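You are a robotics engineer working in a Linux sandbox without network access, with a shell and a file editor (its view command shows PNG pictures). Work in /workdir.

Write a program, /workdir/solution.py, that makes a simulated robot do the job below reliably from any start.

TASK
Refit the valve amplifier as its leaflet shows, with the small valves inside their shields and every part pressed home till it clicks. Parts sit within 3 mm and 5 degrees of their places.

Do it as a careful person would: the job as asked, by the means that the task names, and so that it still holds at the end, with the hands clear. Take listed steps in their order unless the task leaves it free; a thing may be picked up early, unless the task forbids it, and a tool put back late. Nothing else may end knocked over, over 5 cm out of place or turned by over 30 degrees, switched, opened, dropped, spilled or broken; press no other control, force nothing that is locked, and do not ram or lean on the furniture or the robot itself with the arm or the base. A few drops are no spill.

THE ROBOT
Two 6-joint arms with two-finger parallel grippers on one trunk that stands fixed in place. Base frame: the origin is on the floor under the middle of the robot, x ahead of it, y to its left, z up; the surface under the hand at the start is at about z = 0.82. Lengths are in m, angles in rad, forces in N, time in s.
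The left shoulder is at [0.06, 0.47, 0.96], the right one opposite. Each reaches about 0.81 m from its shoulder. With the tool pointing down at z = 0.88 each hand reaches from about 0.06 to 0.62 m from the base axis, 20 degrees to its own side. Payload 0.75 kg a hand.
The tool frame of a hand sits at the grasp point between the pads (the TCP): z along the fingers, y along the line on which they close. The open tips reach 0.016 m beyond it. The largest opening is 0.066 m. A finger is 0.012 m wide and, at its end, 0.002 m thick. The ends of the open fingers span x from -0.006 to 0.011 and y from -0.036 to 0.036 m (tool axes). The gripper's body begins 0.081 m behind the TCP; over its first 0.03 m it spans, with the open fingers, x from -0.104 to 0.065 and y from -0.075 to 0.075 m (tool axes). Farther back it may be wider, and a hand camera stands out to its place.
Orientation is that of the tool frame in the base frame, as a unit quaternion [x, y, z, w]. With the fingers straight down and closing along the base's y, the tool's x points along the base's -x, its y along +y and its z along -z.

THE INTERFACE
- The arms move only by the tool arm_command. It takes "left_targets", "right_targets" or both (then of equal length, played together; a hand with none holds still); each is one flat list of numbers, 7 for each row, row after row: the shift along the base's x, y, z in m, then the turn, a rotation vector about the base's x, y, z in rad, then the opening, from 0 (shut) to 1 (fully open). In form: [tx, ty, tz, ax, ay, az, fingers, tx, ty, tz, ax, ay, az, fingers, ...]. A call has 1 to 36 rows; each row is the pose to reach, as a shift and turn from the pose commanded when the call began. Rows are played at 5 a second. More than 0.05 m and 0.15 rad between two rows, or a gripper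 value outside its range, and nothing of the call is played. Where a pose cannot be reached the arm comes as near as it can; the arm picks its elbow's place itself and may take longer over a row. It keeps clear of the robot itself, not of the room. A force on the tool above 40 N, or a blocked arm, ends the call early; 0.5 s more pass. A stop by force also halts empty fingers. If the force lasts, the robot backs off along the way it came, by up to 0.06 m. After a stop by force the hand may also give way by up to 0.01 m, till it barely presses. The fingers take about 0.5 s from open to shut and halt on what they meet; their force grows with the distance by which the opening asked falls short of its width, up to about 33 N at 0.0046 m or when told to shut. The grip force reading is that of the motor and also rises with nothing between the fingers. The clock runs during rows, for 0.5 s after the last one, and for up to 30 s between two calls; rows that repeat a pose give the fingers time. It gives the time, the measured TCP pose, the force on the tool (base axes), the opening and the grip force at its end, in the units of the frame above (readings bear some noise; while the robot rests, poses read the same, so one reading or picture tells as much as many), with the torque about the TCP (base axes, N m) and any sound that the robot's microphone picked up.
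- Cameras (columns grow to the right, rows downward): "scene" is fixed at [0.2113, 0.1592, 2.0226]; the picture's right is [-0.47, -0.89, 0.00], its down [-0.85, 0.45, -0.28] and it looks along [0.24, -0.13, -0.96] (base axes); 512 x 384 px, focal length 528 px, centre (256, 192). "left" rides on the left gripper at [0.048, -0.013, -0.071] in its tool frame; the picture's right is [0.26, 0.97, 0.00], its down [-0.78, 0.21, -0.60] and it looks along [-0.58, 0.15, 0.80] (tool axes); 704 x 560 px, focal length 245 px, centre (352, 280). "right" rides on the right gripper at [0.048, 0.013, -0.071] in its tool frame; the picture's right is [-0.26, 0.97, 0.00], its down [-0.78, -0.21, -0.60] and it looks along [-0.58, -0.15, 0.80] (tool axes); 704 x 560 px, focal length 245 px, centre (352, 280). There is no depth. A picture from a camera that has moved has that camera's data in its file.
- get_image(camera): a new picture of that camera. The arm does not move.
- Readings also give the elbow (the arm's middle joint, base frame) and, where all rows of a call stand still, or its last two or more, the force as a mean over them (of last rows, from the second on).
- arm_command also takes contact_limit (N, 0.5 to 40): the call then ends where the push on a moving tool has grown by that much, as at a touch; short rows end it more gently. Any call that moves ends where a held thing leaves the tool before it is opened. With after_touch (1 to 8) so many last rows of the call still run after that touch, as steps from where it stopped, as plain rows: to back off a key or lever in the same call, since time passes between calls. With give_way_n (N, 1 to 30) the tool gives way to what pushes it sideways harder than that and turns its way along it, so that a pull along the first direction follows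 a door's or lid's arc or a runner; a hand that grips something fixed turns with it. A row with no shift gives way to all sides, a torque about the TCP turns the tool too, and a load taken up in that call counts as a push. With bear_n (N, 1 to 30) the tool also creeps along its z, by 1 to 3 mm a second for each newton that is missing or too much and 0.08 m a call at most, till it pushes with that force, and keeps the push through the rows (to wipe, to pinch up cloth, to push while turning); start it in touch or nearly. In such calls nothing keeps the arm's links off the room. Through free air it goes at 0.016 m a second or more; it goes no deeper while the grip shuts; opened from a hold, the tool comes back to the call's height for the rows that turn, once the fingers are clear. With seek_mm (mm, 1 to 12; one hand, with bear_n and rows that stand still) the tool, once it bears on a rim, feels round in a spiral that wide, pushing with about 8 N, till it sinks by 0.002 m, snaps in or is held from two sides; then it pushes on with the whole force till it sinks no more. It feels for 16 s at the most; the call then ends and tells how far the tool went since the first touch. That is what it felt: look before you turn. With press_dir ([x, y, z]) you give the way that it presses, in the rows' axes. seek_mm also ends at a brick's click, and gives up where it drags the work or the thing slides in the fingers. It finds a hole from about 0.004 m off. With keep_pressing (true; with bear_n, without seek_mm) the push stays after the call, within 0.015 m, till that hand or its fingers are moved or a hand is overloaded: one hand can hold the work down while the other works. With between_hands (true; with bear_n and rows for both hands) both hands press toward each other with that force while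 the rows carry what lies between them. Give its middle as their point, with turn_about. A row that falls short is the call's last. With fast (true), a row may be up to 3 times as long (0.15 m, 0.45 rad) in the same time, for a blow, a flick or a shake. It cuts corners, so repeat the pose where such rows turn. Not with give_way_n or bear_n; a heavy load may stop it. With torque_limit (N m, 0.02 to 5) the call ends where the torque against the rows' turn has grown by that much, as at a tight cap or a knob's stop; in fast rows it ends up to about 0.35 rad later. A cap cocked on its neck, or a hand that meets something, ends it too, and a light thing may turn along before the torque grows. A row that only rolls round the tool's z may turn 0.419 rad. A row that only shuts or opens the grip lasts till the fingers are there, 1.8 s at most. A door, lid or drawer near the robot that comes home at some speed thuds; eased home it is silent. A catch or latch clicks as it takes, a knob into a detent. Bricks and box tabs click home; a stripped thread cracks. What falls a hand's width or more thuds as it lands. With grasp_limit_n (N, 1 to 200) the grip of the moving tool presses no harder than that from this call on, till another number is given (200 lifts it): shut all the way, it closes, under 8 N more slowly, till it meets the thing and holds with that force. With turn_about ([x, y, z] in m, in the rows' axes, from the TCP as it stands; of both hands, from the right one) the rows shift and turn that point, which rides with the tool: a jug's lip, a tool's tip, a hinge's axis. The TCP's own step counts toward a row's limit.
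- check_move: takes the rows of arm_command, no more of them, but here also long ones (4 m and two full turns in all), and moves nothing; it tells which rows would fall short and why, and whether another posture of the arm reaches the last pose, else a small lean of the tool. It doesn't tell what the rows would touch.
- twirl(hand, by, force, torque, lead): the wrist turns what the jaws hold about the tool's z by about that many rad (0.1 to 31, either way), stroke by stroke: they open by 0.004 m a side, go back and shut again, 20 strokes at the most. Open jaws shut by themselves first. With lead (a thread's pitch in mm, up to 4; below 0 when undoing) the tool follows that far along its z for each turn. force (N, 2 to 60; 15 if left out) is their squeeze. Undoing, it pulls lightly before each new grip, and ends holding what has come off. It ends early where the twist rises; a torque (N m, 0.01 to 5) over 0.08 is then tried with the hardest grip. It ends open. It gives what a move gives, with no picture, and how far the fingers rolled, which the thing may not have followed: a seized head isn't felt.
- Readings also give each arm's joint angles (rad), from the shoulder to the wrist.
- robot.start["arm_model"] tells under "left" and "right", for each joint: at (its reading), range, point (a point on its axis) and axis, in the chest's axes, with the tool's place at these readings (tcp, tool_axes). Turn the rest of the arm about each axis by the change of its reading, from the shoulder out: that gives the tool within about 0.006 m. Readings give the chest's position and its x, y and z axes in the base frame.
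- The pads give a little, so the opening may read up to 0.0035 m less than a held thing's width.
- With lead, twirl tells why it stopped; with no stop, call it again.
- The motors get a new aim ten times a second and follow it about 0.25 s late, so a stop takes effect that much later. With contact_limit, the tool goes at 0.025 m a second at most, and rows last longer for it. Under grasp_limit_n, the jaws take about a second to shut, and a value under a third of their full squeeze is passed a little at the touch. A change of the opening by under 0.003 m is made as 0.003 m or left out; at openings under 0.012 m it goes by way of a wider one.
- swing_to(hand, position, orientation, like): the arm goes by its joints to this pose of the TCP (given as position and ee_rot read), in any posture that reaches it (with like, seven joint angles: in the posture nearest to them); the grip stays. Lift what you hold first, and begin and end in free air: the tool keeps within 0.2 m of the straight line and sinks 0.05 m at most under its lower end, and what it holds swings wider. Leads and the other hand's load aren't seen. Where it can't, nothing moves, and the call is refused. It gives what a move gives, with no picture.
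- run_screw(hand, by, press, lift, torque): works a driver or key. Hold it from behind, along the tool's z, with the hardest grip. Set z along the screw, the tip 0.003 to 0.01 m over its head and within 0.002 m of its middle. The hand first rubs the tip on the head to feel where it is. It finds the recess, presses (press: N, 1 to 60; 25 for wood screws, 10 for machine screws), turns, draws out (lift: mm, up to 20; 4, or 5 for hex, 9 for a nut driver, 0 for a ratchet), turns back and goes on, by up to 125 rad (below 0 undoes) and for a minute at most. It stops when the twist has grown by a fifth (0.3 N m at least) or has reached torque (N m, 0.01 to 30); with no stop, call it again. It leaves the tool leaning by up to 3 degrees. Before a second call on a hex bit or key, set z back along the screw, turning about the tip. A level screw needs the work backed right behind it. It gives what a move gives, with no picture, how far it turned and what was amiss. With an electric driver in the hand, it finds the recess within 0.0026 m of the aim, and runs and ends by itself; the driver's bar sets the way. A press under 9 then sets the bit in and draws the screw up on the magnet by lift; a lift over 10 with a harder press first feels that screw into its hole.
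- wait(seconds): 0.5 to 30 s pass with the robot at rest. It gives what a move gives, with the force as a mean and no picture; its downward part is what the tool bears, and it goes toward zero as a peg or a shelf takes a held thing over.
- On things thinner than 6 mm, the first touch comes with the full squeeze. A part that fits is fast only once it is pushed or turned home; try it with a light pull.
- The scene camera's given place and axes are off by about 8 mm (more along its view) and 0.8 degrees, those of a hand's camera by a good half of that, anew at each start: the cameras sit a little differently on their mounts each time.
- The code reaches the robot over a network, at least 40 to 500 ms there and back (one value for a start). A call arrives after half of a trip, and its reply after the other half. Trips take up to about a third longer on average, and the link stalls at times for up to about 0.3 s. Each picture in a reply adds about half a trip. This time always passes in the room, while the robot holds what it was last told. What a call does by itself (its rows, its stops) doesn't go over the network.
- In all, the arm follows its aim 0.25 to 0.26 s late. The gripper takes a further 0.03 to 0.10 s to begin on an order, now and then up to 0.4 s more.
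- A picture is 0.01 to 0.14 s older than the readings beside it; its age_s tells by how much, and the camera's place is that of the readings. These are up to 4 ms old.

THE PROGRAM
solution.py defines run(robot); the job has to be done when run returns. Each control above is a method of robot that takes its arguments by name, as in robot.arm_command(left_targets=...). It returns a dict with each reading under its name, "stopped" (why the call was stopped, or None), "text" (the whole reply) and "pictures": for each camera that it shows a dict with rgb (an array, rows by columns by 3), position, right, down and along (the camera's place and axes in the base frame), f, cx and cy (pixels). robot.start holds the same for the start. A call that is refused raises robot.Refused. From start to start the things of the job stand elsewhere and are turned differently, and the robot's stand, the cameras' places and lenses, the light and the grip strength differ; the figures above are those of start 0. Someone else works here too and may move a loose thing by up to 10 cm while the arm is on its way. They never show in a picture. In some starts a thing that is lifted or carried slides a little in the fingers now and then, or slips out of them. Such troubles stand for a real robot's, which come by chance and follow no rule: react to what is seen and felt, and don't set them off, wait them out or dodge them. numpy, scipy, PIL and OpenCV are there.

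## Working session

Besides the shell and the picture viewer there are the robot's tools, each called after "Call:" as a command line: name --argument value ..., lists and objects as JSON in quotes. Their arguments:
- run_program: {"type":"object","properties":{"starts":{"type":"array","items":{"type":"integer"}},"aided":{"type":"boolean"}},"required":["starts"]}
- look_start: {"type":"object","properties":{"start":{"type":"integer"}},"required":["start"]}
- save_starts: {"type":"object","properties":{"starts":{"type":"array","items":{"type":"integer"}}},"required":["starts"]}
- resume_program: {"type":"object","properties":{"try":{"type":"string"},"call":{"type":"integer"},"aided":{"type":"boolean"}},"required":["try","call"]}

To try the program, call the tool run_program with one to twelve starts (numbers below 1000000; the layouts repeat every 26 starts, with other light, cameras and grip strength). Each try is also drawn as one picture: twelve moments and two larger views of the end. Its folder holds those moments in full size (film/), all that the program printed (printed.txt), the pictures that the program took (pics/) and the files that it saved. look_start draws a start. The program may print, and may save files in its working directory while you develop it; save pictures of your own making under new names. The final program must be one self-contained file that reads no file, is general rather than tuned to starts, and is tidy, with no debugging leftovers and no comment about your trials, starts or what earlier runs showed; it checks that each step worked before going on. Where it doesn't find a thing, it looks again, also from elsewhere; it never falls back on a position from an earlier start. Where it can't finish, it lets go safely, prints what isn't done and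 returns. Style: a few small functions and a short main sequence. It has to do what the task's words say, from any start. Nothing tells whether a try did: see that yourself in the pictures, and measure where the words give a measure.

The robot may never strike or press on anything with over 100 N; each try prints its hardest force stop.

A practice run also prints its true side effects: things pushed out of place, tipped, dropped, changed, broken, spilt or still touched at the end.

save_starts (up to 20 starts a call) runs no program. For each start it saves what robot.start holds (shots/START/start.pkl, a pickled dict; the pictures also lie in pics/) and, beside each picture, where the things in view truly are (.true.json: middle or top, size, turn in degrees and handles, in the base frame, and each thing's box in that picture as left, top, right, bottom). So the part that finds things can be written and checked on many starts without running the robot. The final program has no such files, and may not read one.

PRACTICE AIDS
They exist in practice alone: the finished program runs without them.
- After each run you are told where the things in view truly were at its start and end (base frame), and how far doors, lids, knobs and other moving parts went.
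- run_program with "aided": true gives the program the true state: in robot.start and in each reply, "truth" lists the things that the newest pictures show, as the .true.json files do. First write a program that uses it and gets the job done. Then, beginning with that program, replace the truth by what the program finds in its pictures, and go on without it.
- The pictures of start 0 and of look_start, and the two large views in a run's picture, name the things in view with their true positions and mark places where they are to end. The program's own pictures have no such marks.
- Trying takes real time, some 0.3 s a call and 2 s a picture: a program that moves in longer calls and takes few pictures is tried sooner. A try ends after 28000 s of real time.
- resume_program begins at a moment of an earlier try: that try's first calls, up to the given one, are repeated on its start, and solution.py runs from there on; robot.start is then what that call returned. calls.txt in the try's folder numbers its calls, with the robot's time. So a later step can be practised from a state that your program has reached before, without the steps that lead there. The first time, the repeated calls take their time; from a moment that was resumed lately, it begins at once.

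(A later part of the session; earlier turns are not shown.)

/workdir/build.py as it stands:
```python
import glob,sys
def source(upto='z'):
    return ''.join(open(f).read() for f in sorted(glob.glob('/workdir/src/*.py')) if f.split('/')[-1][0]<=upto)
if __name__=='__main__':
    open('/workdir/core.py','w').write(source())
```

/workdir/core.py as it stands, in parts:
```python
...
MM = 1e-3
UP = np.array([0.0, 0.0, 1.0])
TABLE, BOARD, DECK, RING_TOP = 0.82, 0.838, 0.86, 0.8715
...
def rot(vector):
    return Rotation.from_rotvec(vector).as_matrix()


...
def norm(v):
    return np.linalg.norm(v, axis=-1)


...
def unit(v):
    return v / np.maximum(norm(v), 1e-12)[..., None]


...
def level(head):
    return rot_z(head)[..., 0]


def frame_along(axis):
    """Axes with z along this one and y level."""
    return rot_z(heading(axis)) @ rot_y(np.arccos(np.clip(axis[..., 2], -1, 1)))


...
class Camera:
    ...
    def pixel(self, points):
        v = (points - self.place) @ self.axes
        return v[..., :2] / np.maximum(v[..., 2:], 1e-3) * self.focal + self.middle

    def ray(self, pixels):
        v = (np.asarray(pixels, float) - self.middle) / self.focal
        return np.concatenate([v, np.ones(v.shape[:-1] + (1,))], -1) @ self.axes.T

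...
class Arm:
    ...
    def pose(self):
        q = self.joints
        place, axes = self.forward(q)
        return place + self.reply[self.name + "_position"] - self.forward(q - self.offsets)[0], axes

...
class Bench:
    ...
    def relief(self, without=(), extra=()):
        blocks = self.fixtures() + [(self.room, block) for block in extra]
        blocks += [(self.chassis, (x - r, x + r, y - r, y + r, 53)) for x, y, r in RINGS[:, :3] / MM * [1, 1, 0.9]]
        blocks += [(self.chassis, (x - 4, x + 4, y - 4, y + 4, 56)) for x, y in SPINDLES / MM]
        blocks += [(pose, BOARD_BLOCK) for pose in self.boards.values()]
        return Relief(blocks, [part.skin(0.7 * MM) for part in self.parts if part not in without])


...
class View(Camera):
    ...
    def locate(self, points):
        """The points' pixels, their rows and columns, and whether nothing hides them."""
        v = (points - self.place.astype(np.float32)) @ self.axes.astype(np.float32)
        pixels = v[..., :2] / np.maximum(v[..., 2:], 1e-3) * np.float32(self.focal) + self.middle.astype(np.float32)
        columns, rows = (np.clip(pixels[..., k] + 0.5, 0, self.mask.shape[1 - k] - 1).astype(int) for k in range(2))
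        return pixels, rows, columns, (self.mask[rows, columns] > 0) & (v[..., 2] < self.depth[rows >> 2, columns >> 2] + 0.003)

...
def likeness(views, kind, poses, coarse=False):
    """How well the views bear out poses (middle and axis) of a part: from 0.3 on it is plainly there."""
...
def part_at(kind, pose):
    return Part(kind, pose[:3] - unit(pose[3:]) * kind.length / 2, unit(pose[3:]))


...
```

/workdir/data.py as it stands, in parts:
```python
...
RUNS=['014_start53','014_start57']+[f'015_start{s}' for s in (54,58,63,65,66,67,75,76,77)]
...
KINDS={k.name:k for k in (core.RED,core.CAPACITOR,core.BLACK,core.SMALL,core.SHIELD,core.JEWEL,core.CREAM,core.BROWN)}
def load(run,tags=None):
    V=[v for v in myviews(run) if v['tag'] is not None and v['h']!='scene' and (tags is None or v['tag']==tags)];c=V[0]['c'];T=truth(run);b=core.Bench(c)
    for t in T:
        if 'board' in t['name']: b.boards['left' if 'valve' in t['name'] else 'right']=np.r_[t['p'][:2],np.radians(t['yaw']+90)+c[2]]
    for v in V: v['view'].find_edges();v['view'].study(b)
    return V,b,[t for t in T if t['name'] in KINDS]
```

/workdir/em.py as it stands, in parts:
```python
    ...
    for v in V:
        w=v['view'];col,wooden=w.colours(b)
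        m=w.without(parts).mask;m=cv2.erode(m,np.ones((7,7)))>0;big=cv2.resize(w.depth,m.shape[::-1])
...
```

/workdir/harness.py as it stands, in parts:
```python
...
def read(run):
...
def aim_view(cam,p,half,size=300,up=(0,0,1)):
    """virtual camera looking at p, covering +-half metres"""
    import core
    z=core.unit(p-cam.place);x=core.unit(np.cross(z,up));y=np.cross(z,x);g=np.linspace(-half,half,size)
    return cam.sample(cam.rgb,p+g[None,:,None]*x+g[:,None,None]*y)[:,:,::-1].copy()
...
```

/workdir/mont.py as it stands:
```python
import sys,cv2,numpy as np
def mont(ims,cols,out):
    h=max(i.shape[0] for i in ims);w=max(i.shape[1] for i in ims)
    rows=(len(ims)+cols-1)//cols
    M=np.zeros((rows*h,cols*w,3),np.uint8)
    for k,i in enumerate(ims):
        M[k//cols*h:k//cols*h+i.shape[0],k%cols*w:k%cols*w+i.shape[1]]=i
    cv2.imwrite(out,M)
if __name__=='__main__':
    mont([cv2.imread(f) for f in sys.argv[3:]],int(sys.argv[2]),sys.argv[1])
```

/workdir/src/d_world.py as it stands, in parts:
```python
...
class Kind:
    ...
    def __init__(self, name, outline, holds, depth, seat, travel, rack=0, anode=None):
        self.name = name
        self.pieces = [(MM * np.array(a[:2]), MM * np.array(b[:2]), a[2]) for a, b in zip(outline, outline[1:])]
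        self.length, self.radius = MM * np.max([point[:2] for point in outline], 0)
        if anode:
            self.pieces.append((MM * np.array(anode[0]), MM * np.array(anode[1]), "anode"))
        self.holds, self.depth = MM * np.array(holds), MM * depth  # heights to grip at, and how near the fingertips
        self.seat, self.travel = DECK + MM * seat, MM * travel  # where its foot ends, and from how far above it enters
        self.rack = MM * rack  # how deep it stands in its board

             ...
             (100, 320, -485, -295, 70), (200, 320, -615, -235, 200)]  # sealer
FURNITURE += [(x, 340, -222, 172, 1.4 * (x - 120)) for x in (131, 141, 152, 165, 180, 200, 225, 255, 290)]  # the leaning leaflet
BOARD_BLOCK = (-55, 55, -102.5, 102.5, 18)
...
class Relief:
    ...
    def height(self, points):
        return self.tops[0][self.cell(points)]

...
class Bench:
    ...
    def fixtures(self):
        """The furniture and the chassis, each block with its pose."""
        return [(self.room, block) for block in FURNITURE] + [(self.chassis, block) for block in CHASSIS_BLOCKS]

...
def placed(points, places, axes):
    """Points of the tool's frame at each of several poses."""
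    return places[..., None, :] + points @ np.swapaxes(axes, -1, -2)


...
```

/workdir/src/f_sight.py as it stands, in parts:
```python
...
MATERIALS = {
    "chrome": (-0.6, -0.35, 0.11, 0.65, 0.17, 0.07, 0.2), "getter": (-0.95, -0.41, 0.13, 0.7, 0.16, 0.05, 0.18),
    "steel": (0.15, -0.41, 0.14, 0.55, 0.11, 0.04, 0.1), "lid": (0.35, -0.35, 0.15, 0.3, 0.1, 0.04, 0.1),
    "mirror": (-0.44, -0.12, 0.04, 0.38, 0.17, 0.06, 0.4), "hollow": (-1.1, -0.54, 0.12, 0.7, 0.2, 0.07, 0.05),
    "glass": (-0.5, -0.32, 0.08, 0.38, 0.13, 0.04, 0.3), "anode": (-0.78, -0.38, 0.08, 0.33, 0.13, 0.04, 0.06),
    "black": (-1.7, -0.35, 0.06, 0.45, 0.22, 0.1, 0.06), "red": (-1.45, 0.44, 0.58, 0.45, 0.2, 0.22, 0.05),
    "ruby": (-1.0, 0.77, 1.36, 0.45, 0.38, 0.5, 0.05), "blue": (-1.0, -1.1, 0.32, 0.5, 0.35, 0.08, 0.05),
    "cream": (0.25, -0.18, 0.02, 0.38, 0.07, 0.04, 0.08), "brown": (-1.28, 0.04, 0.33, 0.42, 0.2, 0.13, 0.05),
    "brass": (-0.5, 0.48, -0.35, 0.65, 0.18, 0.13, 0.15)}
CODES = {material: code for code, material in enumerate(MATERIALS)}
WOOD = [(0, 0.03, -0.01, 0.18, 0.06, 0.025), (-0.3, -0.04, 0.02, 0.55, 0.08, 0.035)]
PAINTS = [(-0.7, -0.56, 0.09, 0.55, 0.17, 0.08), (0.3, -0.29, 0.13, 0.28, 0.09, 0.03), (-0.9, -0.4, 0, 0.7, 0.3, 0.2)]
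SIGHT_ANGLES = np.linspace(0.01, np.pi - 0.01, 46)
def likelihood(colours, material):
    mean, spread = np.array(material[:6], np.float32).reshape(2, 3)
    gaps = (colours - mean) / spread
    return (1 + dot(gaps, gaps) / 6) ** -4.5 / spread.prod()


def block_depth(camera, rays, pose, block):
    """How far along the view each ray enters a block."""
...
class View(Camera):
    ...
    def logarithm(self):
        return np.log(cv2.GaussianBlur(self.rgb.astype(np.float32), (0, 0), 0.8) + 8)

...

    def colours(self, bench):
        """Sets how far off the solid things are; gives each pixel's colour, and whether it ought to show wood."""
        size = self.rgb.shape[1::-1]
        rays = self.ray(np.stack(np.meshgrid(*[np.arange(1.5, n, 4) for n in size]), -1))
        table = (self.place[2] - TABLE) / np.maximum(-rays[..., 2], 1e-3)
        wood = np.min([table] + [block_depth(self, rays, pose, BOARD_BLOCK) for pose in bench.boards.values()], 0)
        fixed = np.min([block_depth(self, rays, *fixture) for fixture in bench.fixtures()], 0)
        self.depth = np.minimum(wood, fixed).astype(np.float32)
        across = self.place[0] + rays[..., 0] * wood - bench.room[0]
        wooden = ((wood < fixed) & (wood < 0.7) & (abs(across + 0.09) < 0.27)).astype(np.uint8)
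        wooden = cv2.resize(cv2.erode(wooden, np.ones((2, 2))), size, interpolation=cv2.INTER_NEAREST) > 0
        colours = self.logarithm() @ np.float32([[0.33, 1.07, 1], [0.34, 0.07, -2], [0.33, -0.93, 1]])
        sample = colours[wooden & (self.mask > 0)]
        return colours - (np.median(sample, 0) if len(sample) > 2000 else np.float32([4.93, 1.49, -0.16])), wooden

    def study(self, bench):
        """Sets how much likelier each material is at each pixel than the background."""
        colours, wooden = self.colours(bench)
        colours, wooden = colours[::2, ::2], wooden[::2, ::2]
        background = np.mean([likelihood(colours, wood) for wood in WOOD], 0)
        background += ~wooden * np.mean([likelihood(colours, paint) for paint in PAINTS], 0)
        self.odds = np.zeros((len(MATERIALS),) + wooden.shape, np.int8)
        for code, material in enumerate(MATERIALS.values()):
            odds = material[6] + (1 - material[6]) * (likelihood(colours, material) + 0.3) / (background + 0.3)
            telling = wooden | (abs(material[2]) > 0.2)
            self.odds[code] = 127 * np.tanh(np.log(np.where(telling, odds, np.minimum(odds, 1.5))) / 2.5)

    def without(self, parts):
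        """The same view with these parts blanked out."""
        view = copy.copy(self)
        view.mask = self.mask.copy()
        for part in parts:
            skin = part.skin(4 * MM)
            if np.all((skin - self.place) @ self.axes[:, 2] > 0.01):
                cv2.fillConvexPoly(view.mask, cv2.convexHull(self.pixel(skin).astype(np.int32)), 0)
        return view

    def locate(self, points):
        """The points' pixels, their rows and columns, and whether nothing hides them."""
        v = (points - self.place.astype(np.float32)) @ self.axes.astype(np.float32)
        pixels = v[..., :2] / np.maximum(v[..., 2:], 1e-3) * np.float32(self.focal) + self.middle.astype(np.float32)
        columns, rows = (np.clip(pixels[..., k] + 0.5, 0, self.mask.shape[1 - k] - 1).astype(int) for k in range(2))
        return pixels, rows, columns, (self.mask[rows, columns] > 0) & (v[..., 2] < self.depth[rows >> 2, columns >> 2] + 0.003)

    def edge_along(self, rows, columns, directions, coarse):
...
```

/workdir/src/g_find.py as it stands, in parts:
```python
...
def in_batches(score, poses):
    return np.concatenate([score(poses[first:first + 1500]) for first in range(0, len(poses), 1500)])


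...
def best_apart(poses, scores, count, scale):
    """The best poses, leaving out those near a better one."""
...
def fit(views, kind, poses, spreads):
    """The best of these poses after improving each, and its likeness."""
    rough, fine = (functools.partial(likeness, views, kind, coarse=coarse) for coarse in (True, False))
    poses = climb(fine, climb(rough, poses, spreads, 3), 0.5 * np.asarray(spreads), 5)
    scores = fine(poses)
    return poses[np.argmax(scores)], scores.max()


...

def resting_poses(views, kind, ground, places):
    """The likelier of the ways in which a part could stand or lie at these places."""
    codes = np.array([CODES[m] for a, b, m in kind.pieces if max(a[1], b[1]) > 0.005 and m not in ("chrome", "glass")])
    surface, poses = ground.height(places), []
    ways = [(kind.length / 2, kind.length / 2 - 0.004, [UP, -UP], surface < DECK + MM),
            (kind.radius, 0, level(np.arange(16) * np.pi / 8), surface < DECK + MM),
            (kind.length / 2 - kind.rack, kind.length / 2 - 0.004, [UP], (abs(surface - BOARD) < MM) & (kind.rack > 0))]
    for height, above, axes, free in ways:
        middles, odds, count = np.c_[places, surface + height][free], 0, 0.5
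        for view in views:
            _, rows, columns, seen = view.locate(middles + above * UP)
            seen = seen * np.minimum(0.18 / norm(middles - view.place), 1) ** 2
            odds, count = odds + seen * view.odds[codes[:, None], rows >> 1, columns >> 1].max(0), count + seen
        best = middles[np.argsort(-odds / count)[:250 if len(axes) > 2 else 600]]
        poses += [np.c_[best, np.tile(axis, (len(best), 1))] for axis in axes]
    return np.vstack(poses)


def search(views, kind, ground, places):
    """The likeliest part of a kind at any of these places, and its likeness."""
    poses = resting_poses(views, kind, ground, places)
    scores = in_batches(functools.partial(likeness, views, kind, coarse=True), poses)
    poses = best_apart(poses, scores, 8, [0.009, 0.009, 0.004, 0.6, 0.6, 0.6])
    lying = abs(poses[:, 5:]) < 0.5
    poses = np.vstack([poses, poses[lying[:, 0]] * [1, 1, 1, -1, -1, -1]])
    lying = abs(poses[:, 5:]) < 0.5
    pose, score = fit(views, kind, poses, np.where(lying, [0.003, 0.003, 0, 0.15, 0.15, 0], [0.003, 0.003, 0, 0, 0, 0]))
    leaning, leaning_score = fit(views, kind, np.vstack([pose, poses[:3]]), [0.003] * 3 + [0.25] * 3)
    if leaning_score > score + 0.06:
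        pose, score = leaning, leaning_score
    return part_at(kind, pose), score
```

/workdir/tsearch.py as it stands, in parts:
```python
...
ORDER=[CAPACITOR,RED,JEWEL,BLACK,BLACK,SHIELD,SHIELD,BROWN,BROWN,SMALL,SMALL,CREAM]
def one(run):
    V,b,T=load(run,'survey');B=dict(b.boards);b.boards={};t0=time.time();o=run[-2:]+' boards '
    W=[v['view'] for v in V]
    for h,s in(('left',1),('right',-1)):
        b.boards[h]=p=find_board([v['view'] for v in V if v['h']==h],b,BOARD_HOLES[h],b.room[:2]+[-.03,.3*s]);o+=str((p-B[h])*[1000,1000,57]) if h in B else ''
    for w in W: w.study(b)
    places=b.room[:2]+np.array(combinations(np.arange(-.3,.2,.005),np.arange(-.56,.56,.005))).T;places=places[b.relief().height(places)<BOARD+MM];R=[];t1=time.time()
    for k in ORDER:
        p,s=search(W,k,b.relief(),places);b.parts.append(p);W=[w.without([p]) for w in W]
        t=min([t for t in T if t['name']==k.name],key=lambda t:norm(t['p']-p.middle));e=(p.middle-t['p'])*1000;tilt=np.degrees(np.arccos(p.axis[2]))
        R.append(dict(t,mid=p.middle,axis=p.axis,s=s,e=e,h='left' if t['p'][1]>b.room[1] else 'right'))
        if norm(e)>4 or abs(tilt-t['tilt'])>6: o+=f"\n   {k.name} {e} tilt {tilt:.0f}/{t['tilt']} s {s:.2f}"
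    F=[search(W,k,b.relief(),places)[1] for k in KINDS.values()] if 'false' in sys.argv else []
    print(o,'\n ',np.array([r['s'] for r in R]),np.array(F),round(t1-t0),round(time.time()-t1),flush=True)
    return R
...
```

```bash
cd /workdir && python - <<'E'
s=open('src/f_sight.py').read()
a=s.index('    def without(self');b=s.index('    def locate')
s=s[:a]+'''    def without(self, parts):
        """The same view with these parts explained: they hide what is behind them and support nothing else."""
        view = copy.copy(self)
        view.depth, covered = self.depth.copy(), np.zeros(self.odds.shape[1:], np.uint8)
        for part in parts:
            skin = part.skin(4 * MM)
            depths = (skin - self.place) @ self.axes[:, 2]
            if depths.min() > 0.01:
                cv2.fillConvexPoly(covered, cv2.convexHull(np.int32(self.pixel(skin) / 2)), 1)
                for third in np.array_split(np.argsort(skin @ part.axis), 3):
                    layer = cv2.fillConvexPoly(view.depth.copy(), cv2.convexHull(np.int32(self.pixel(skin[third]) / 4)),
                                               depths[third].mean())
                    view.depth = np.minimum(view.depth, layer)
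        view.odds = np.where(covered, np.clip(self.odds, -60, 20), self.odds)
        return view

'''+s[b:]
open('src/f_sight.py','w').write(s)
s=open('src/g_find.py').read()
s=s.replace("[UP, -UP], surface","[UP, -UP][:1 + kind.flat_top], surface")
s=s.replace('''    poses = resting_poses(views, kind, ground, places)
''','''    poses = resting_poses(views, kind, ground, places)
    poses = poses[fits_in(kind, ground, poses)]
''')
s=s.replace('''def resting_poses(''','''def fits_in(kind, ground, poses):
    """Whether the part's core is clear of other things at these poses."""
    core = (kind.skin(12 * MM) - kind.length / 2 * UP) * 0.65
    points = placed(core, poses[:, :3], frame_along(unit(poses[:, 3:])))
    return np.all(points[..., 2] > ground.height(points) - 3 * MM, 1)


def resting_poses(''')
s=s.replace('''    leaning, leaning_score = fit(views, kind, np.vstack([pose, poses[:3]]), [0.003] * 3 + [0.25] * 3)
    if leaning_score > score + 0.06:
''','''    tipped = [np.r_[pose[:3] + 0.003 * UP, rot(0.6 * level(head)) @ unit(pose[3:])] for head in np.arange(0, 6, 1.05)]
    leaning, leaning_score = fit(views, kind, np.vstack([pose, *tipped]), [0.004] * 3 + [0.2] * 3)
    if leaning_score > score + 0.06 and fits_in(kind, ground, leaning[None])[0]:
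''')
open('src/g_find.py','w').write(s)
s=open('src/d_world.py').read()
s=s.replace('''        if anode:
''','''        self.flat_top = outline[-1][0] == outline[-2][0]
        if anode:
''')
open('src/d_world.py','w').write(s)
E
python build.py; time python tsearch.py false 2>&1 | grep -v -i warn | head -n -8
```

```text
53 boards [0.55 0.01 0.49][-3.22  0.51  0.31]
   valve shield [-70.94 442.24  -0.1 ] tilt 90/90 s 0.15
   small valve [ 118.23 -434.23    0.2 ] tilt 90/90 s 0.14 
  [0.51 0.26 0.23 0.31 0.31 0.4  0.15 0.43 0.39 0.2  0.14 0.38] [0.05 0.14 0.06 0.09 0.12 0.04 0.12 0.07] 3 26
57 boards [-0.96  0.62 -0.3 ][-0.51  0.34  0.22]
   cream knob [125.51 524.53  -8.  ] tilt 180/140 s 0.12 
  [0.51 0.28 0.26 0.37 0.28 0.4  0.35 0.46 0.42 0.27 0.26 0.12] [0.05 0.14 0.06 0.17 0.13 0.01 0.25 0.07] 3 27
54 boards [-2.24  0.14  0.01][-1.96 -0.27  0.23] 
  [0.57 0.25 0.26 0.34 0.3  0.39 0.33 0.49 0.43 0.3  0.23 0.4 ] [0.03 0.12 0.07 0.1  0.11 0.08 0.2  0.08] 3 28
58 boards [-1.45  1.49  0.07][-2.39 -0.15 -0.62]
   red pilot jewel [-100.54  574.62   -0.65] tilt 152/90 s 0.27
   black-based valve [ 129.98 -446.55   18.8 ] tilt 90/92 s 0.20
   valve shield [-180.9   389.12   -6.29] tilt 90/90 s 0.18
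   brown knob [-1.09  1.6  -2.47] tilt 6/0 s 0.49 
  [0.48 0.3  0.27 0.31 0.2  0.43 0.18 0.49 0.43 0.38 0.27 0.25] [0.08 0.16 0.12 0.18 0.12 0.25 0.16 0.09] 3 28
63 boards [ 0.41 -0.13 -0.97][-0.58  0.08 -0.45] 
  [0.56 0.32 0.26 0.4  0.34 0.41 0.35 0.46 0.43 0.36 0.3  0.4 ] [0.07 0.14 0.12 0.19 0.08 0.11 0.1  0.08] 3 27
65 boards [-0.72  0.68 -0.4 ][-1.39  2.04 -0.87]
   red pilot jewel [ 1.06  5.62 -0.28] tilt 37/0 s 0.32
   small valve [  -0.15 -468.73  -27.8 ] tilt 90/0 s 0.13
   small valve [  93.28 -453.25  -27.8 ] tilt 90/0 s 0.13
   cream knob [117.73 547.35   6.5 ] tilt 90/180 s 0.17 
  [0.55 0.24 0.32 0.3  0.27 0.38 0.34 0.47 0.43 0.13 0.13 0.17] [0.04 0.14 0.04 0.22 0.06 0.04 0.14 0.1 ] 3 29
66 boards [-2.29 -0.12 -0.25][-0.96  1.08 -0.3 ]
   small valve [  75.63 -429.47  -27.8 ] tilt 90/0 s 0.21 
  [0.48 0.28 0.37 0.34 0.27 0.37 0.34 0.59 0.54 0.21 0.28 0.24] [0.05 0.17 0.07 0.28 0.08 0.11 0.12 0.12] 3 28
67 boards [-0.72  0.22 -0.06][-1.   -0.26 -0.43]
   small valve [  92.31 -427.1     0.2 ] tilt 90/90 s 0.22 
  [0.51 0.29 0.31 0.36 0.28 0.41 0.32 0.47 0.41 0.43 0.22 0.35] [0.06 0.18 0.06 0.26 0.09 0.1  0.14 0.09] 3 31
75 boards [-2.73  0.27  0.1 ][-2.94  0.15  0.59] 
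  [0.52 0.3  0.32 0.38 0.28 0.49 0.47 0.48 0.47 0.32 0.3  0.29] [0.06 0.16 0.1  0.15 0.07 0.02 0.09 0.08] 3 27
76 boards [-2.21  0.52 -0.09][-2.66 -0.18 -0.02] 
  [0.59 0.31 0.27 0.41 0.3  0.31 0.3  0.48 0.47 0.36 0.29 0.38] [0.1  0.15 0.14 0.19 0.11 0.1  0.13 0.08] 3 29
77 boards [-1.48 -0.21 -0.6 ][-0.88 -0.28  0.25] 
  [0.57 0.28 0.29 0.35 0.31 0.31 0.31 0.52 0.5  0.3  0.28 0.38] [0.04 0.13 0.11 0.18 0.07 0.01 0.12 0.09] 3 27
real	3m15.522s
user	5m53.483s
sys	0m2.164s
```

```bash
cd /workdir && cat > t.py <<'E'
from data import *
from core import *
from mont import mont
F=pickle.load(open('v/fits.pkl','rb'));G=pickle.load(open('v/found.pkl','rb'));ims=[]
for run in RUNS:
    bad=[g for g in G[run] if norm(g['e'])>8]
    if not bad or run[-2:]=='58' and 0: continue
    V,b,T=load(run,'survey');W=[v['view'] for v in V]
    good=[part_at(KINDS[g['name']],np.r_[g['mid'],g['axis']]) for g in G[run] if norm(g['e'])<=8];U=[w.without(good) for w in W]
    miss=[t for t in F[run] if min(norm(t['mid']-p.middle) for p in good)>.01]
    for t,g in zip(sorted(miss,key=lambda t:t['name']),sorted(bad,key=lambda t:t['name'])):
        if run[-2:]=='58' and 'jewel' not in t['name']: continue
        k=KINDS[t['name']];P=np.r_[t['mid'],t['axis']][None];b.parts=good
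        print(run,t['name'],(t['mid']-[*b.room[:2],.82])*1000,likeness(U,k,P),likeness(U,k,P,True),fits_in(k,b.relief(),P),'false',(g['mid']-[*b.room[:2],.82])*1000)
        for p,n in((t['mid'],5),(g['mid'],3)):
            S=sorted([w for w in W if w.locate(p[None])[3][0]],key=lambda w:norm(w.place-p))[:n];r=[aim_view(w,p,.045,150) for w in S];ims+=r+[np.zeros((150,150,3),np.uint8)]*(n-len(r))
mont(ims,8,'v/a.png')
E
python t.py
```

```text
014_start53 small valve [-104.57  280.66   10.6 ] [0.35] [0.43] [ True] false [  14.09 -153.28   10.2 ]
014_start53 valve shield [ 127.93 -195.57   23.12] [0.05] [0.02] [ True] false [-105.86  285.22   13.9 ]
014_start57 cream knob [ -86.32 -155.41   17.67] [0.25] [0.19] [ True] false [ 38.56 368.51   9.  ]
015_start58 red pilot jewel [ -35.41 -391.3     6.58] [0.31] [0.31] [ True] false [-135.47  182.03    8.35]
015_start65 cream knob [ -77.12 -167.15    8.91] [0.26] [0.3] [ True] false [ 40.96 377.13  15.5 ]
015_start65 small valve [-68.52 370.5   37.42] [0.2] [0.14] [ True] false [ -72.06 -169.97   10.2 ]
015_start65 small valve [-72.14 298.53  37.66] [0.22] [0.13] [ True] false [  21.37 -154.49   10.2 ]
015_start66 small valve [-47.63 345.75  37.61] [0.26] [0.26] [ True] false [  28.91 -154.92   10.2 ]
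015_start67 small valve [-43.59 357.87  37.82] [0.25] [0.21] [ True] false [   5.37 -154.4    10.2 ]
```

View /workdir/v/a.png

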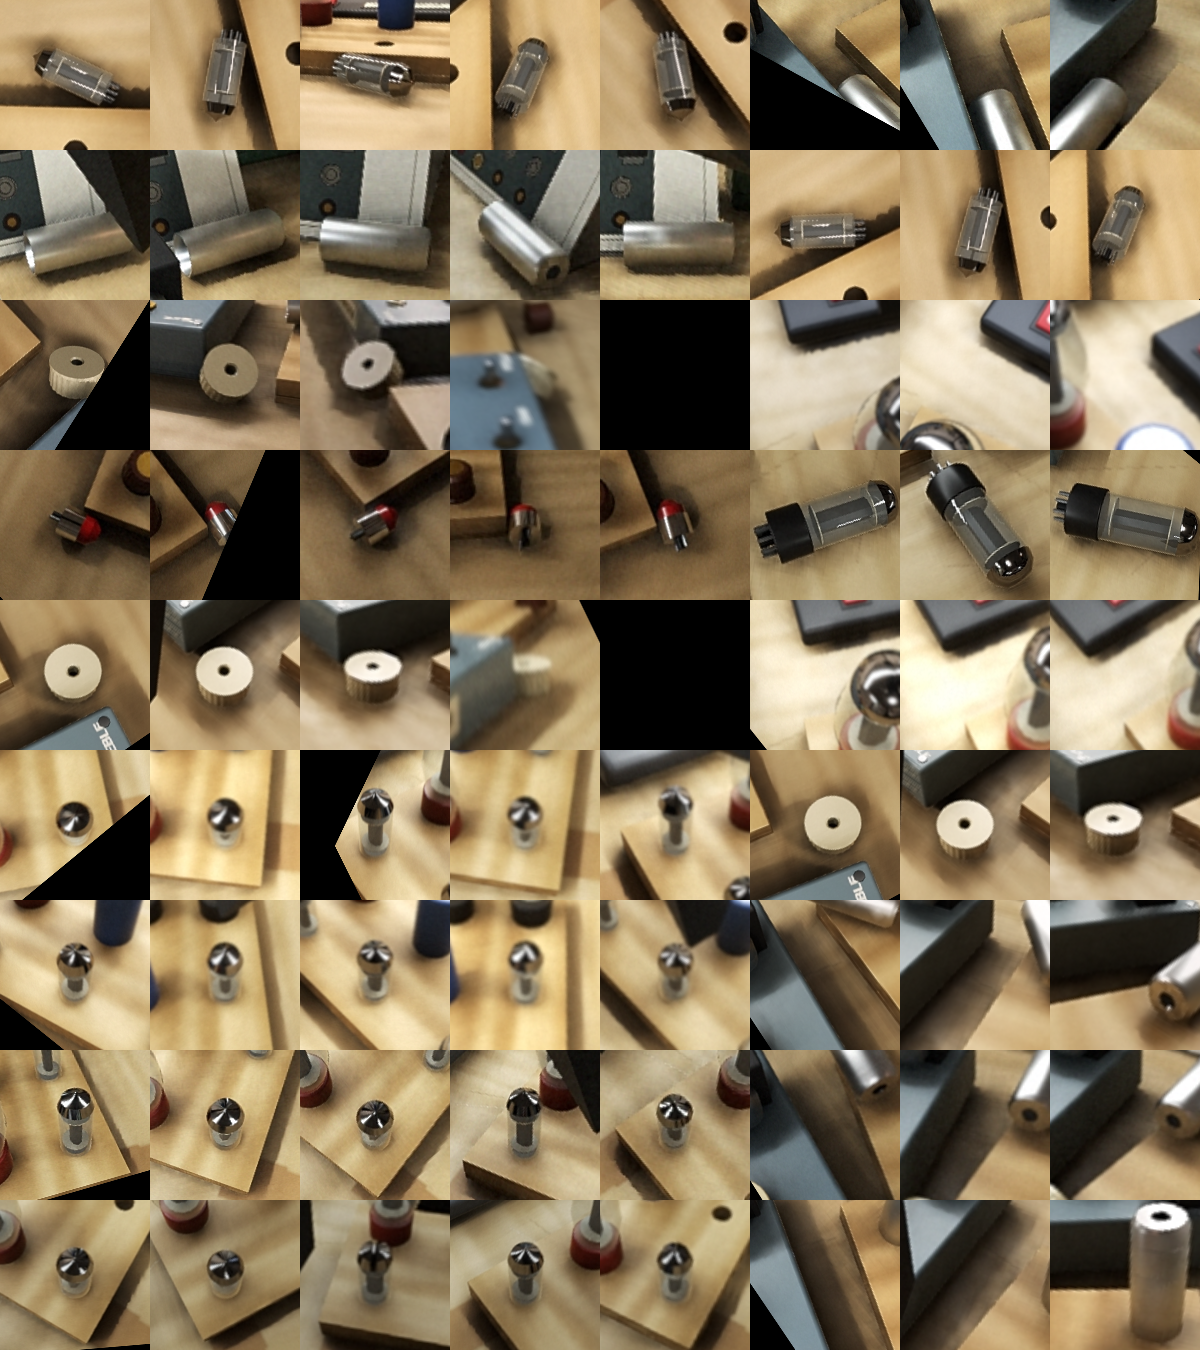

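```bash
cd /workdir && python - <<'E'
s=open('src/f_sight.py').read()
a=s.index('    def colours(self');b=s.index('    def without(self')
s=s[:a]+'''    def colours(self, bench):
        """Sets how far off the solid things are. Gives each pixel's colour, whether it ought to show wood,
        and whether that lies in the chassis's shade."""
        size = self.rgb.shape[1::-1]
        rays = self.ray(np.stack(np.meshgrid(*[np.arange(1.5, n, 4) for n in size]), -1))
        table = (self.place[2] - TABLE) / np.maximum(-rays[..., 2], 1e-3)
        wood = np.min([table] + [block_depth(self, rays, pose, BOARD_BLOCK) for pose in bench.boards.values()], 0)
        fixed = np.min([block_depth(self, rays, *fixture) for fixture in bench.fixtures()], 0)
        self.depth = np.minimum(wood, fixed).astype(np.float32)
        x, y = (self.place[k] + rays[..., k] * wood - bench.room[k] for k in range(2))
        wooden = cv2.erode(np.uint8((wood < fixed) & (wood < 0.7) & (abs(x + 0.11) < 0.29)), np.ones((2, 2)))
        wooden, shaded = (cv2.resize(np.uint8(mask), size, interpolation=cv2.INTER_NEAREST) > 0
                          for mask in (wooden, (abs(x) < 0.11) & (abs(y) < 0.18)))
        colours = self.logarithm() @ np.float32([[0.33, 1.07, 1], [0.34, 0.07, -2], [0.33, -0.93, 1]])
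        sample = colours[wooden & (self.mask > 0)]
        return colours - (np.median(sample, 0) if len(sample) > 2000 else WOOD_COLOUR), wooden, shaded

    def study(self, bench):
        """Sets how much likelier each material is at each pixel than the background."""
        colours, wooden, shaded = (image[::2, ::2] for image in self.colours(bench))
        background = np.mean([likelihood(colours, wood) for wood in WOOD], 0) + 0.5 * shaded * likelihood(colours, SHADE)
        background += ~wooden * np.mean([likelihood(colours, paint) for paint in PAINTS], 0)
        self.odds = np.zeros((len(MATERIALS),) + wooden.shape, np.int8)
        for code, material in enumerate(MATERIALS.values()):
            odds = material[6] + (1 - material[6]) * (likelihood(colours, material) + 0.3) / (background + 0.3)
            telling = wooden & (self.rgb[::2, ::2, 0] < 250) | (abs(material[2]) > 0.2)
            self.odds[code] = 127 * np.tanh(np.log(np.where(telling, odds, np.minimum(odds, 1.5))) / 2.5)

'''+s[b:]
s=s.replace("PAINTS = [","WOOD_COLOUR, SHADE = np.float32([4.93, 1.49, -0.16]), (-1.0, -0.22, 0.06, 0.45, 0.1, 0.04)\nPAINTS = [")
open('src/f_sight.py','w').write(s)
s=open('src/g_find.py').read()
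a=s.index('def resting_poses')
s=s[:a]+'''def resting_poses(views, kind, ground, places):
    """The likelier of the ways in which a part could stand or lie at these places."""
    marks = [(CODES[material], (a[0] + b[0]) / 2, norm(b - a)) for a, b, material in kind.pieces
             if max(a[1], b[1]) > 0.004 and material not in ("chrome", "glass")]
    codes, heights, sizes = map(np.array, zip(*marks))
    surface, half, poses = ground.height(places), kind.length / 2, []
    lying, in_board = level(np.arange(16) * np.pi / 8), (abs(surface - BOARD) < MM) & (kind.rack > 0)
    # The middle's height, the height and the place along the axis of a telling spot, the axes, and where.
    ways = [(half, 2 * half - 0.004, 0, [UP, -UP][:1 + kind.flat_top], surface < DECK + MM),
            (kind.radius, kind.radius, np.average(heights, weights=sizes) - half, lying, surface < DECK + MM),
            (half - kind.rack, 2 * half - kind.rack - 0.004, 0, [UP], in_board)]
    for height, spot_height, along, axes, free in ways:
        spots, odds, count = np.c_[places, surface + spot_height][free], 0, 0.5
        for view in views:
            _, rows, columns, seen = view.locate(spots)
            seen = seen * np.minimum(0.18 / norm(spots - view.place), 1) ** 2
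            odds, count = odds + seen * view.odds[codes[:, None], rows >> 1, columns >> 1].max(0), count + seen
        best = spots[np.argsort(-odds / count)[:300 if len(axes) > 2 else 1000]] + (height - spot_height) * UP
        poses += [np.c_[best - along * axis, np.tile(axis, (len(best), 1))] for axis in axes]
    return np.vstack(poses)


def settle_pose(views, kind, ground, poses):
    """The best fit near these poses and its likeness; standing or lying unless it plainly leans."""
    poses = np.vstack([poses, poses[abs(poses[:, 5]) < 0.5] * [1, 1, 1, -1, -1, -1]])
    pose, score = fit(views, kind, poses, [0.003, 0.003, 0, 0, 0, 0] + (abs(poses[:, 5:]) < 0.5) * [0, 0, 0, 0.15, 0.15, 0])
    tipped = [np.r_[pose[:3] + 0.003 * UP, rot(0.6 * level(head)) @ unit(pose[3:])] for head in np.arange(0, 6, 1.05)]
    leaning, leaning_score = fit(views, kind, np.vstack([pose, *tipped]), [0.004] * 3 + [0.2] * 3)
    if leaning_score > score + 0.07 and fits_in(kind, ground, leaning[None])[0]:
        pose, score = leaning, leaning_score
    return part_at(kind, pose), score


def search(views, kind, ground, places):
    """The likeliest part of a kind at any of these places, and its likeness."""
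    poses = resting_poses(views, kind, ground, places)
    poses = poses[fits_in(kind, ground, poses)]
    scores = in_batches(functools.partial(likeness, views, kind, coarse=True), poses)
    starts = [best_apart(poses[group], scores[group], 7, [0.016, 0.016, 0.02, 3, 3, 1])
              for group in (poses[:, 5] == 0, poses[:, 5] != 0) if group.any()]
    return settle_pose(views, kind, ground, np.vstack(starts))


def find_parts(views, bench, kinds, places, least):
    """Adds a part to the bench for each of these kinds that the views show, the plainest first."""
    kinds, guesses = list(kinds), {}
    views = [view.without(bench.parts) for view in views]
    while kinds:
        ground = bench.relief()
        guesses = {kind: guesses.get(kind) or search(views, kind, ground, places) for kind in dict.fromkeys(kinds)}
        part, score = max(guesses.values(), key=lambda guess: guess[1])
        if score < least:
            break
        part.score = score
        bench.parts.append(part)
        kinds.remove(part.kind)
        views = [view.without([part]) for view in views]
        guesses = {kind: guess for kind, guess in guesses.items() if norm(guess[0].middle - part.middle) > 0.06}
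    return guesses
'''
open('src/g_find.py','w').write(s)
s=open('src/d_world.py').read()
s=s.replace("(131, 141, 152,","(137, 144, 153,").replace("1.4 * (x - 120)","1.4 * (x - 126)")
open('src/d_world.py','w').write(s)
s=open('tsearch.py').read()
s=s.replace('''    for k in ORDER:
        p,s=search(W,k,b.relief(),places);b.parts.append(p);W=[w.without([p]) for w in W]
''','''    find_parts(W,b,ORDER,places,0);W=[w.without(b.parts) for w in W]
    for p in sorted(b.parts,key=lambda p:ORDER.index(p.kind)):
        k,s=p.kind,p.score
''')
open('tsearch.py','w').write(s)
E
sed -i 's/col,wooden=w.colours(b)/col,wooden,_=w.colours(b)/' em.py; python build.py; time python tsearch.py false 2>&1 | grep -v -i warn | head -n -8
```

```text
53 boards [ 0.52 -0.02  0.49][-3.22  0.52  0.32] 
  [0.49 0.25 0.23 0.31 0.29 0.34 0.19 0.44 0.38 0.37 0.2  0.37] [0.05 0.12 0.06 0.09 0.08 0.03 0.12 0.07] 3 39
57 boards [-0.89  0.64 -0.3 ][-0.56  0.33  0.24]
   cream knob [-0.01  0.82 -1.5 ] tilt 90/140 s 0.13 
  [0.5  0.28 0.25 0.36 0.28 0.39 0.34 0.46 0.42 0.28 0.27 0.13] [0.05 0.14 0.06 0.09 0.12 0.02 0.12 0.07] 3 45
58 boards [-1.45  1.51  0.06][-2.39 -0.15 -0.62]
   black-based valve [-0.22  8.75 13.95] tilt 90/92 s 0.10
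   small valve [-106.17 -168.44  -27.8 ] tilt 90/0 s 0.36 
  [0.47 0.3  0.25 0.31 0.1  0.39 0.41 0.43 0.46 0.37 0.36 0.24] [0.05 0.13 0.06 0.26 0.11 0.06 0.15 0.08] 3 43
54 boards [-2.24  0.14  0.01][-1.94 -0.27  0.22]
   small valve [-0.18  0.9   7.  ] tilt 0/0 s 0.16 
  [0.5  0.25 0.26 0.32 0.29 0.38 0.31 0.5  0.43 0.29 0.16 0.39] [0.06 0.12 0.06 0.09 0.11 0.08 0.19 0.08] 3 51
63 boards [ 0.39 -0.11 -0.95][-0.58  0.08 -0.45] 
  [0.55 0.32 0.26 0.39 0.33 0.38 0.34 0.46 0.43 0.36 0.29 0.39] [0.06 0.14 0.06 0.11 0.08 0.09 0.1  0.08] 3 39
65 boards [-0.72  0.68 -0.39][-1.39  2.04 -0.87]
   cream knob [-0.9   1.8   6.38] tilt 152/180 s 0.36 
  [0.53 0.24 0.28 0.29 0.25 0.38 0.3  0.48 0.43 0.22 0.2  0.36] [0.04 0.14 0.04 0.12 0.08 0.04 0.16 0.09] 3 44
66 boards [-2.3  -0.1  -0.24][-0.96  1.08 -0.3 ] 
  [0.47 0.29 0.37 0.32 0.27 0.34 0.33 0.59 0.54 0.28 0.28 0.23] [0.04 0.16 0.06 0.13 0.1  0.11 0.12 0.12] 3 40
67 boards [-0.75  0.23 -0.06][-1.   -0.26 -0.43] 
  [0.51 0.28 0.31 0.34 0.27 0.38 0.32 0.47 0.41 0.42 0.25 0.33] [0.05 0.18 0.06 0.1  0.15 0.1  0.13 0.09] 3 43
75 boards [-2.73  0.26  0.11][-2.93  0.17  0.61] 
  [0.5  0.3  0.32 0.38 0.27 0.49 0.47 0.48 0.47 0.32 0.3  0.29] [0.06 0.16 0.06 0.09 0.1  0.02 0.08 0.08] 3 35
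76 boards [-2.23  0.51 -0.1 ][-2.66 -0.18 -0.02] 
  [0.5  0.31 0.26 0.4  0.29 0.29 0.26 0.47 0.47 0.35 0.29 0.38] [0.05 0.16 0.08 0.12 0.11 0.1  0.12 0.08] 3 38
77 boards [-1.48 -0.21 -0.6 ][-0.88 -0.28  0.25] 
  [0.5  0.28 0.29 0.32 0.28 0.31 0.26 0.52 0.5  0.3  0.28 0.38] [0.05 0.13 0.05 0.09 0.08 0.01 0.12 0.07] 3 38
real	4m35.092s
user	8m27.212s
sys	0m1.865s
```

```bash
cd /workdir && python - <<'E'
s=open('src/g_find.py').read()
s=s.replace("key=lambda guess: guess[1])","key=lambda g: (g[1] > least) + g[1] * (g[0].kind.length * g[0].kind.radius) ** 0.3)")
s=s.replace("7, [0.016, 0.016, 0.02, 3, 3, 1])","8, [0.016, 0.016, 0.005, 3, 3, 1])")
open('src/g_find.py','w').write(s)
s=open('src/f_sight.py').read()
s=s.replace("(0.25, -0.18, 0.02, 0.38, 0.07, 0.04, 0.08)","(0.28, -0.18, 0.03, 0.36, 0.07, 0.04, 0.4)")
open('src/f_sight.py','w').write(s)
E
python build.py; time python tsearch.py 2>&1 | grep -v -i warn | head -n -8 | cut -c1-110 | grep -v '^  \['
```

```text
53 boards [ 0.52 -0.02  0.49][-3.22  0.52  0.32] 
57 boards [-0.89  0.64 -0.3 ][-0.56  0.33  0.24]
   cream knob [129.29 503.59  -1.5 ] tilt 90/140 s 0.13 
54 boards [-2.24  0.14  0.01][-1.94 -0.27  0.22] 
58 boards [-1.45  1.51  0.06][-2.39 -0.15 -0.62]
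   brown knob [-0.94  0.98 -2.08] tilt 7/0 s 0.46 
63 boards [ 0.39 -0.11 -0.95][-0.58  0.08 -0.45] 
65 boards [-0.72  0.68 -0.39][-1.39  2.04 -0.87]
   cream knob [-1.24  1.85  6.35] tilt 152/180 s 0.36 
66 boards [-2.3  -0.1  -0.24][-0.96  1.08 -0.3 ] 
67 boards [-0.75  0.23 -0.06][-1.   -0.26 -0.43] 
75 boards [-2.73  0.26  0.11][-2.93  0.17  0.61] 
76 boards [-2.23  0.51 -0.1 ][-2.66 -0.18 -0.02] 
77 boards [-1.48 -0.21 -0.6 ][-0.88 -0.28  0.25] 
real	3m28.196s
user	6m23.383s
sys	0m1.858s
```

```bash
cd /workdir && cat exp.py | cut -c1-220
```

```text
from harness import *
from core import *
class X:
    """experiment helpers"""
    def __init__(s,robot,resume=None):
        s.robot=robot=Logged(robot);s.st=which_start()
        s.arms=s.L,s.R=[Arm(robot,'left'),Arm(robot,'right')]
        if resume:
            e=[e for e in read(resume[0]) if e['kind']=='state' and e['n']<=resume[1]][-1];s.c=e['c']
            for a in s.arms: a.offsets,a.mount,a.aim,a.slack,a.opening=e['arms'][a.name]
        else:
            s.c,S=calibrate(s.arms,find_chassis(Camera.of(robot.start['pictures']['scene'])))
        robot.note('cal',c=s.c,cal={a.name:(a.offsets,a.mount) for a in s.arms});s.save()
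    def save(s): s.robot.note('state',c=s.c,arms={a.name:(a.offsets,a.mount,a.aim,a.slack,a.opening) for a in s.arms});print('saved at call',s.robot.n)
    def mine(s,p): return to_mine(p,s.c,cy(s.st))
    def foot(s,name,k=0):
        t=sorted([t for t in things(s.st) if t['name']==name],key=lambda t:t['centre'])[k]
        return s.mine(t['centre'][:2]+[t['foot_top_z'][0]])
    def q(s,a,grip,head,lean,zg=.004):
        A=tool_axes(head,lean);q=a.inverse(grip-A@[.0025,0,zg],A)
        assert q is not None,(grip,head,lean);return q
    def show(s,a,tag,ref=None):
        r=a.reply;p,A=a.pose;n=a.name
        d='' if ref is None else f"d {(p-a.forward(ref)[0])*1000} rot {np.degrees(rotvec(A@a.forward(ref)[1].T))}"
        extra=[l for l in r['text'].split('\n') if not l.startswith(('left','right','clock','chest','taken'))]
        print(f"[{s.robot.n}] {tag} {d} F {r[n+'_force']} w {a.width*1000:.1f} g {r[n+'_gripper_force']} {r['stopped'] or ''} {extra or ''}")
        s.robot.note('aim',hand=n,aim=a.aim,q=a.joints,tag=tag,F=r[n+'_force'],T=r[n+'_wrist_torque'])
    def line(s,a,g0,g1,head,lean,step=.02,n=4,zg=.004):
        a.move([s.q(a,g0+(g1-g0)*t,head,lean,zg) for t in np.linspace(0,1,n+1)[1:]],step)
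    def pick(s,a,g,head,lean,opening,lift=.1,limit=200):
        a.opening=opening;a.move([s.q(a,g+lift*UP,head,lean)]);s.line(a,g+lift*UP,g,head,lean);q=s.q(a,g,head,lean);s.show(a,'at',q)
        a.settle(q);s.show(a,'settled',q);a.picture();a.grip(0,grasp_limit_n=limit);s.show(a,'gripped',q)
        s.line(a,g,g+lift*UP,head,lean);s.show(a,'lifted');a.picture()
    def truth(s,name):
        r=s.robot.get_image(camera='scene')
        for t in r['truth'] if isinstance(r['truth'],list) else r['truth']['things']:
            if name in t['name'] and 'centre' in t: print('   ',t['name'],(np.array(t['centre'])-[.58,cy(s.st),0])*1000,t.get('tilt'),t.get('foot_top_z'))
    def load(s,a,q,point,force):
        p,A,P,D=a.chain(q);return np.array([.005,.0047,.0033,.015,.01,.02])*(np.cross(D,point-P)@force)
    def insert(s,a,top,depth,h,head,lean,name,off=(0,0),forces=(3,6,10,15,20,25,30),op=.045,lift=.09,zg=.004):
        g=top+h*UP;a.move([s.q(a,g+lift*UP,head,lean,zg)]);g1=g+[off[0]*MM,off[1]*MM,.003]
        s.line(a,g+lift*UP,g1,head,lean,zg=zg);q=s.q(a,g1,head,lean,zg);a.settle(q);ref=s.q(a,g,head,lean,zg);s.show(a,'above',ref);s.truth(name);a.picture()
        q0=s.q(a,g1-.003*UP,head,lean,zg);a.move([q0],.005);s.show(a,'touch',ref)
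        for f in forces:
            q=a.joints;p,A=a.pose;d=min(0,(p-a.forward(ref)[0])[2]);q=s.q(a,g1+(d-.003)*UP,head,lean,zg)
            a.play(a.paced([q+a.sag(q)+s.load(a,q,top,-f*UP)+FRICTION*[0,1,0,0,0,0]],.006)*1);s.show(a,f'press {f}',ref)
            if 'snap' in a.reply['text']: break
        s.truth(name)
        q=a.joints;a.play(a.paced([q+a.sag(q)],.02)+[q+a.sag(q)]);s.show(a,'eased',ref)
        a.grip(op);s.show(a,'open',ref);p,A=a.pose;g2=p+A@[.0025,0,zg];s.line(a,g2,g2+lift*UP,head,lean,zg=zg);a.picture();s.truth(name);s.save()
    def stand(s,a,spot,h,hd,lean,op,name,zg=.004):
        g=np.r_[spot,TABLE+h];a.move([s.q(a,g+.1*UP,hd,lean,zg)]);s.line(a,g+.1*UP,g+.003*UP,hd,lean,zg=zg);a.settle(s.q(a,g+.003*UP,hd,lean,zg));q=s.q(a,g,hd,lean,zg)
        a.move([s.q(a,g-.002*UP,hd,lean,zg)],.005);s.show(a,'down',q);a.grip(op);s.line(a,g,g+.1*UP,hd,lean,zg=zg);s.truth(name);s.save()
    def rest(s,a): a.move([rest_joints(a)])
```

```bash
cd /workdir && for r in 010_start16 011_start42 012_start16 013_start42; do echo == $r; python - <<E
import re
o=''
for l in open('runs/$r/printed.txt'):
    m=re.match(r'\[\d+\] (above|touch|press \d+|eased) d \[(.*?)\]',l)
    if m:
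        d=[float(x) for x in m.group(2).split()]
        if m.group(1)=='above': o+=f'\n xy {d[0]:.1f},{d[1]:.1f}:'
        o+=f" {m.group(1).replace('press ','')[:3]}={d[2]:.1f}"+('*' if 'snap' in l else '')
    elif l.startswith('    ') and o and 'eas' in o.split('\n')[-1] and '|' not in o.split('\n')[-1]: o+=' | '+l.split('[')[0].strip()
print(o)
E
done
```

```text
== 010_start16

 xy -1.6,0.2: abo=3.0 tou=4.8 3=1.9 6=1.1 10=-0.8 15=-1.8 20=-6.3* 25=-6.5 30=-6.5 eas=-6.4 | black-based valve
== 011_start42

 xy 0.2,-0.2: abo=2.4 tou=0.0 3=0.0 6=0.0 10=-1.5 15=-5.2* 20=-5.3 25=-5.7 30=-6.2 eas=-6.0 | small valve
 xy 0.4,0.9: abo=1.5 tou=-0.3 3=-5.5 6=-6.9 10=-7.0 15=-7.2 20=-12.0 25=-15.5* 30=-26.1 eas=-26.2 | valve shield
== 012_start16

 xy -0.3,0.1: abo=3.1 tou=0.7 3=0.5 6=-0.3 10=-0.7 15=-9.6 20=-11.0* eas=-10.5 | brown knob
 xy 0.6,1.9: abo=3.1 tou=0.9 3=-2.2 6=-10.6 10=-11.1 15=-11.3 20=-12.7* eas=-12.2 | cream knob
 xy 1.4,-0.3: abo=3.5 tou=1.4 3=-1.9 6=-4.7 10=-5.0 15=-6.2* eas=-6.1 | red pilot jewel
== 013_start42

 xy -0.1,2.0: abo=2.9 tou=1.5 3=-2.2 6=-16.5 10=-26.1 15=-27.4 20=-27.5 eas=-27.3 | small valve
 xy 3.0,0.6: abo=1.0 tou=1.0 3=1.0 6=0.9 10=0.7 15=0.7 20=0.5 eas=0.7 | black-based valve
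```

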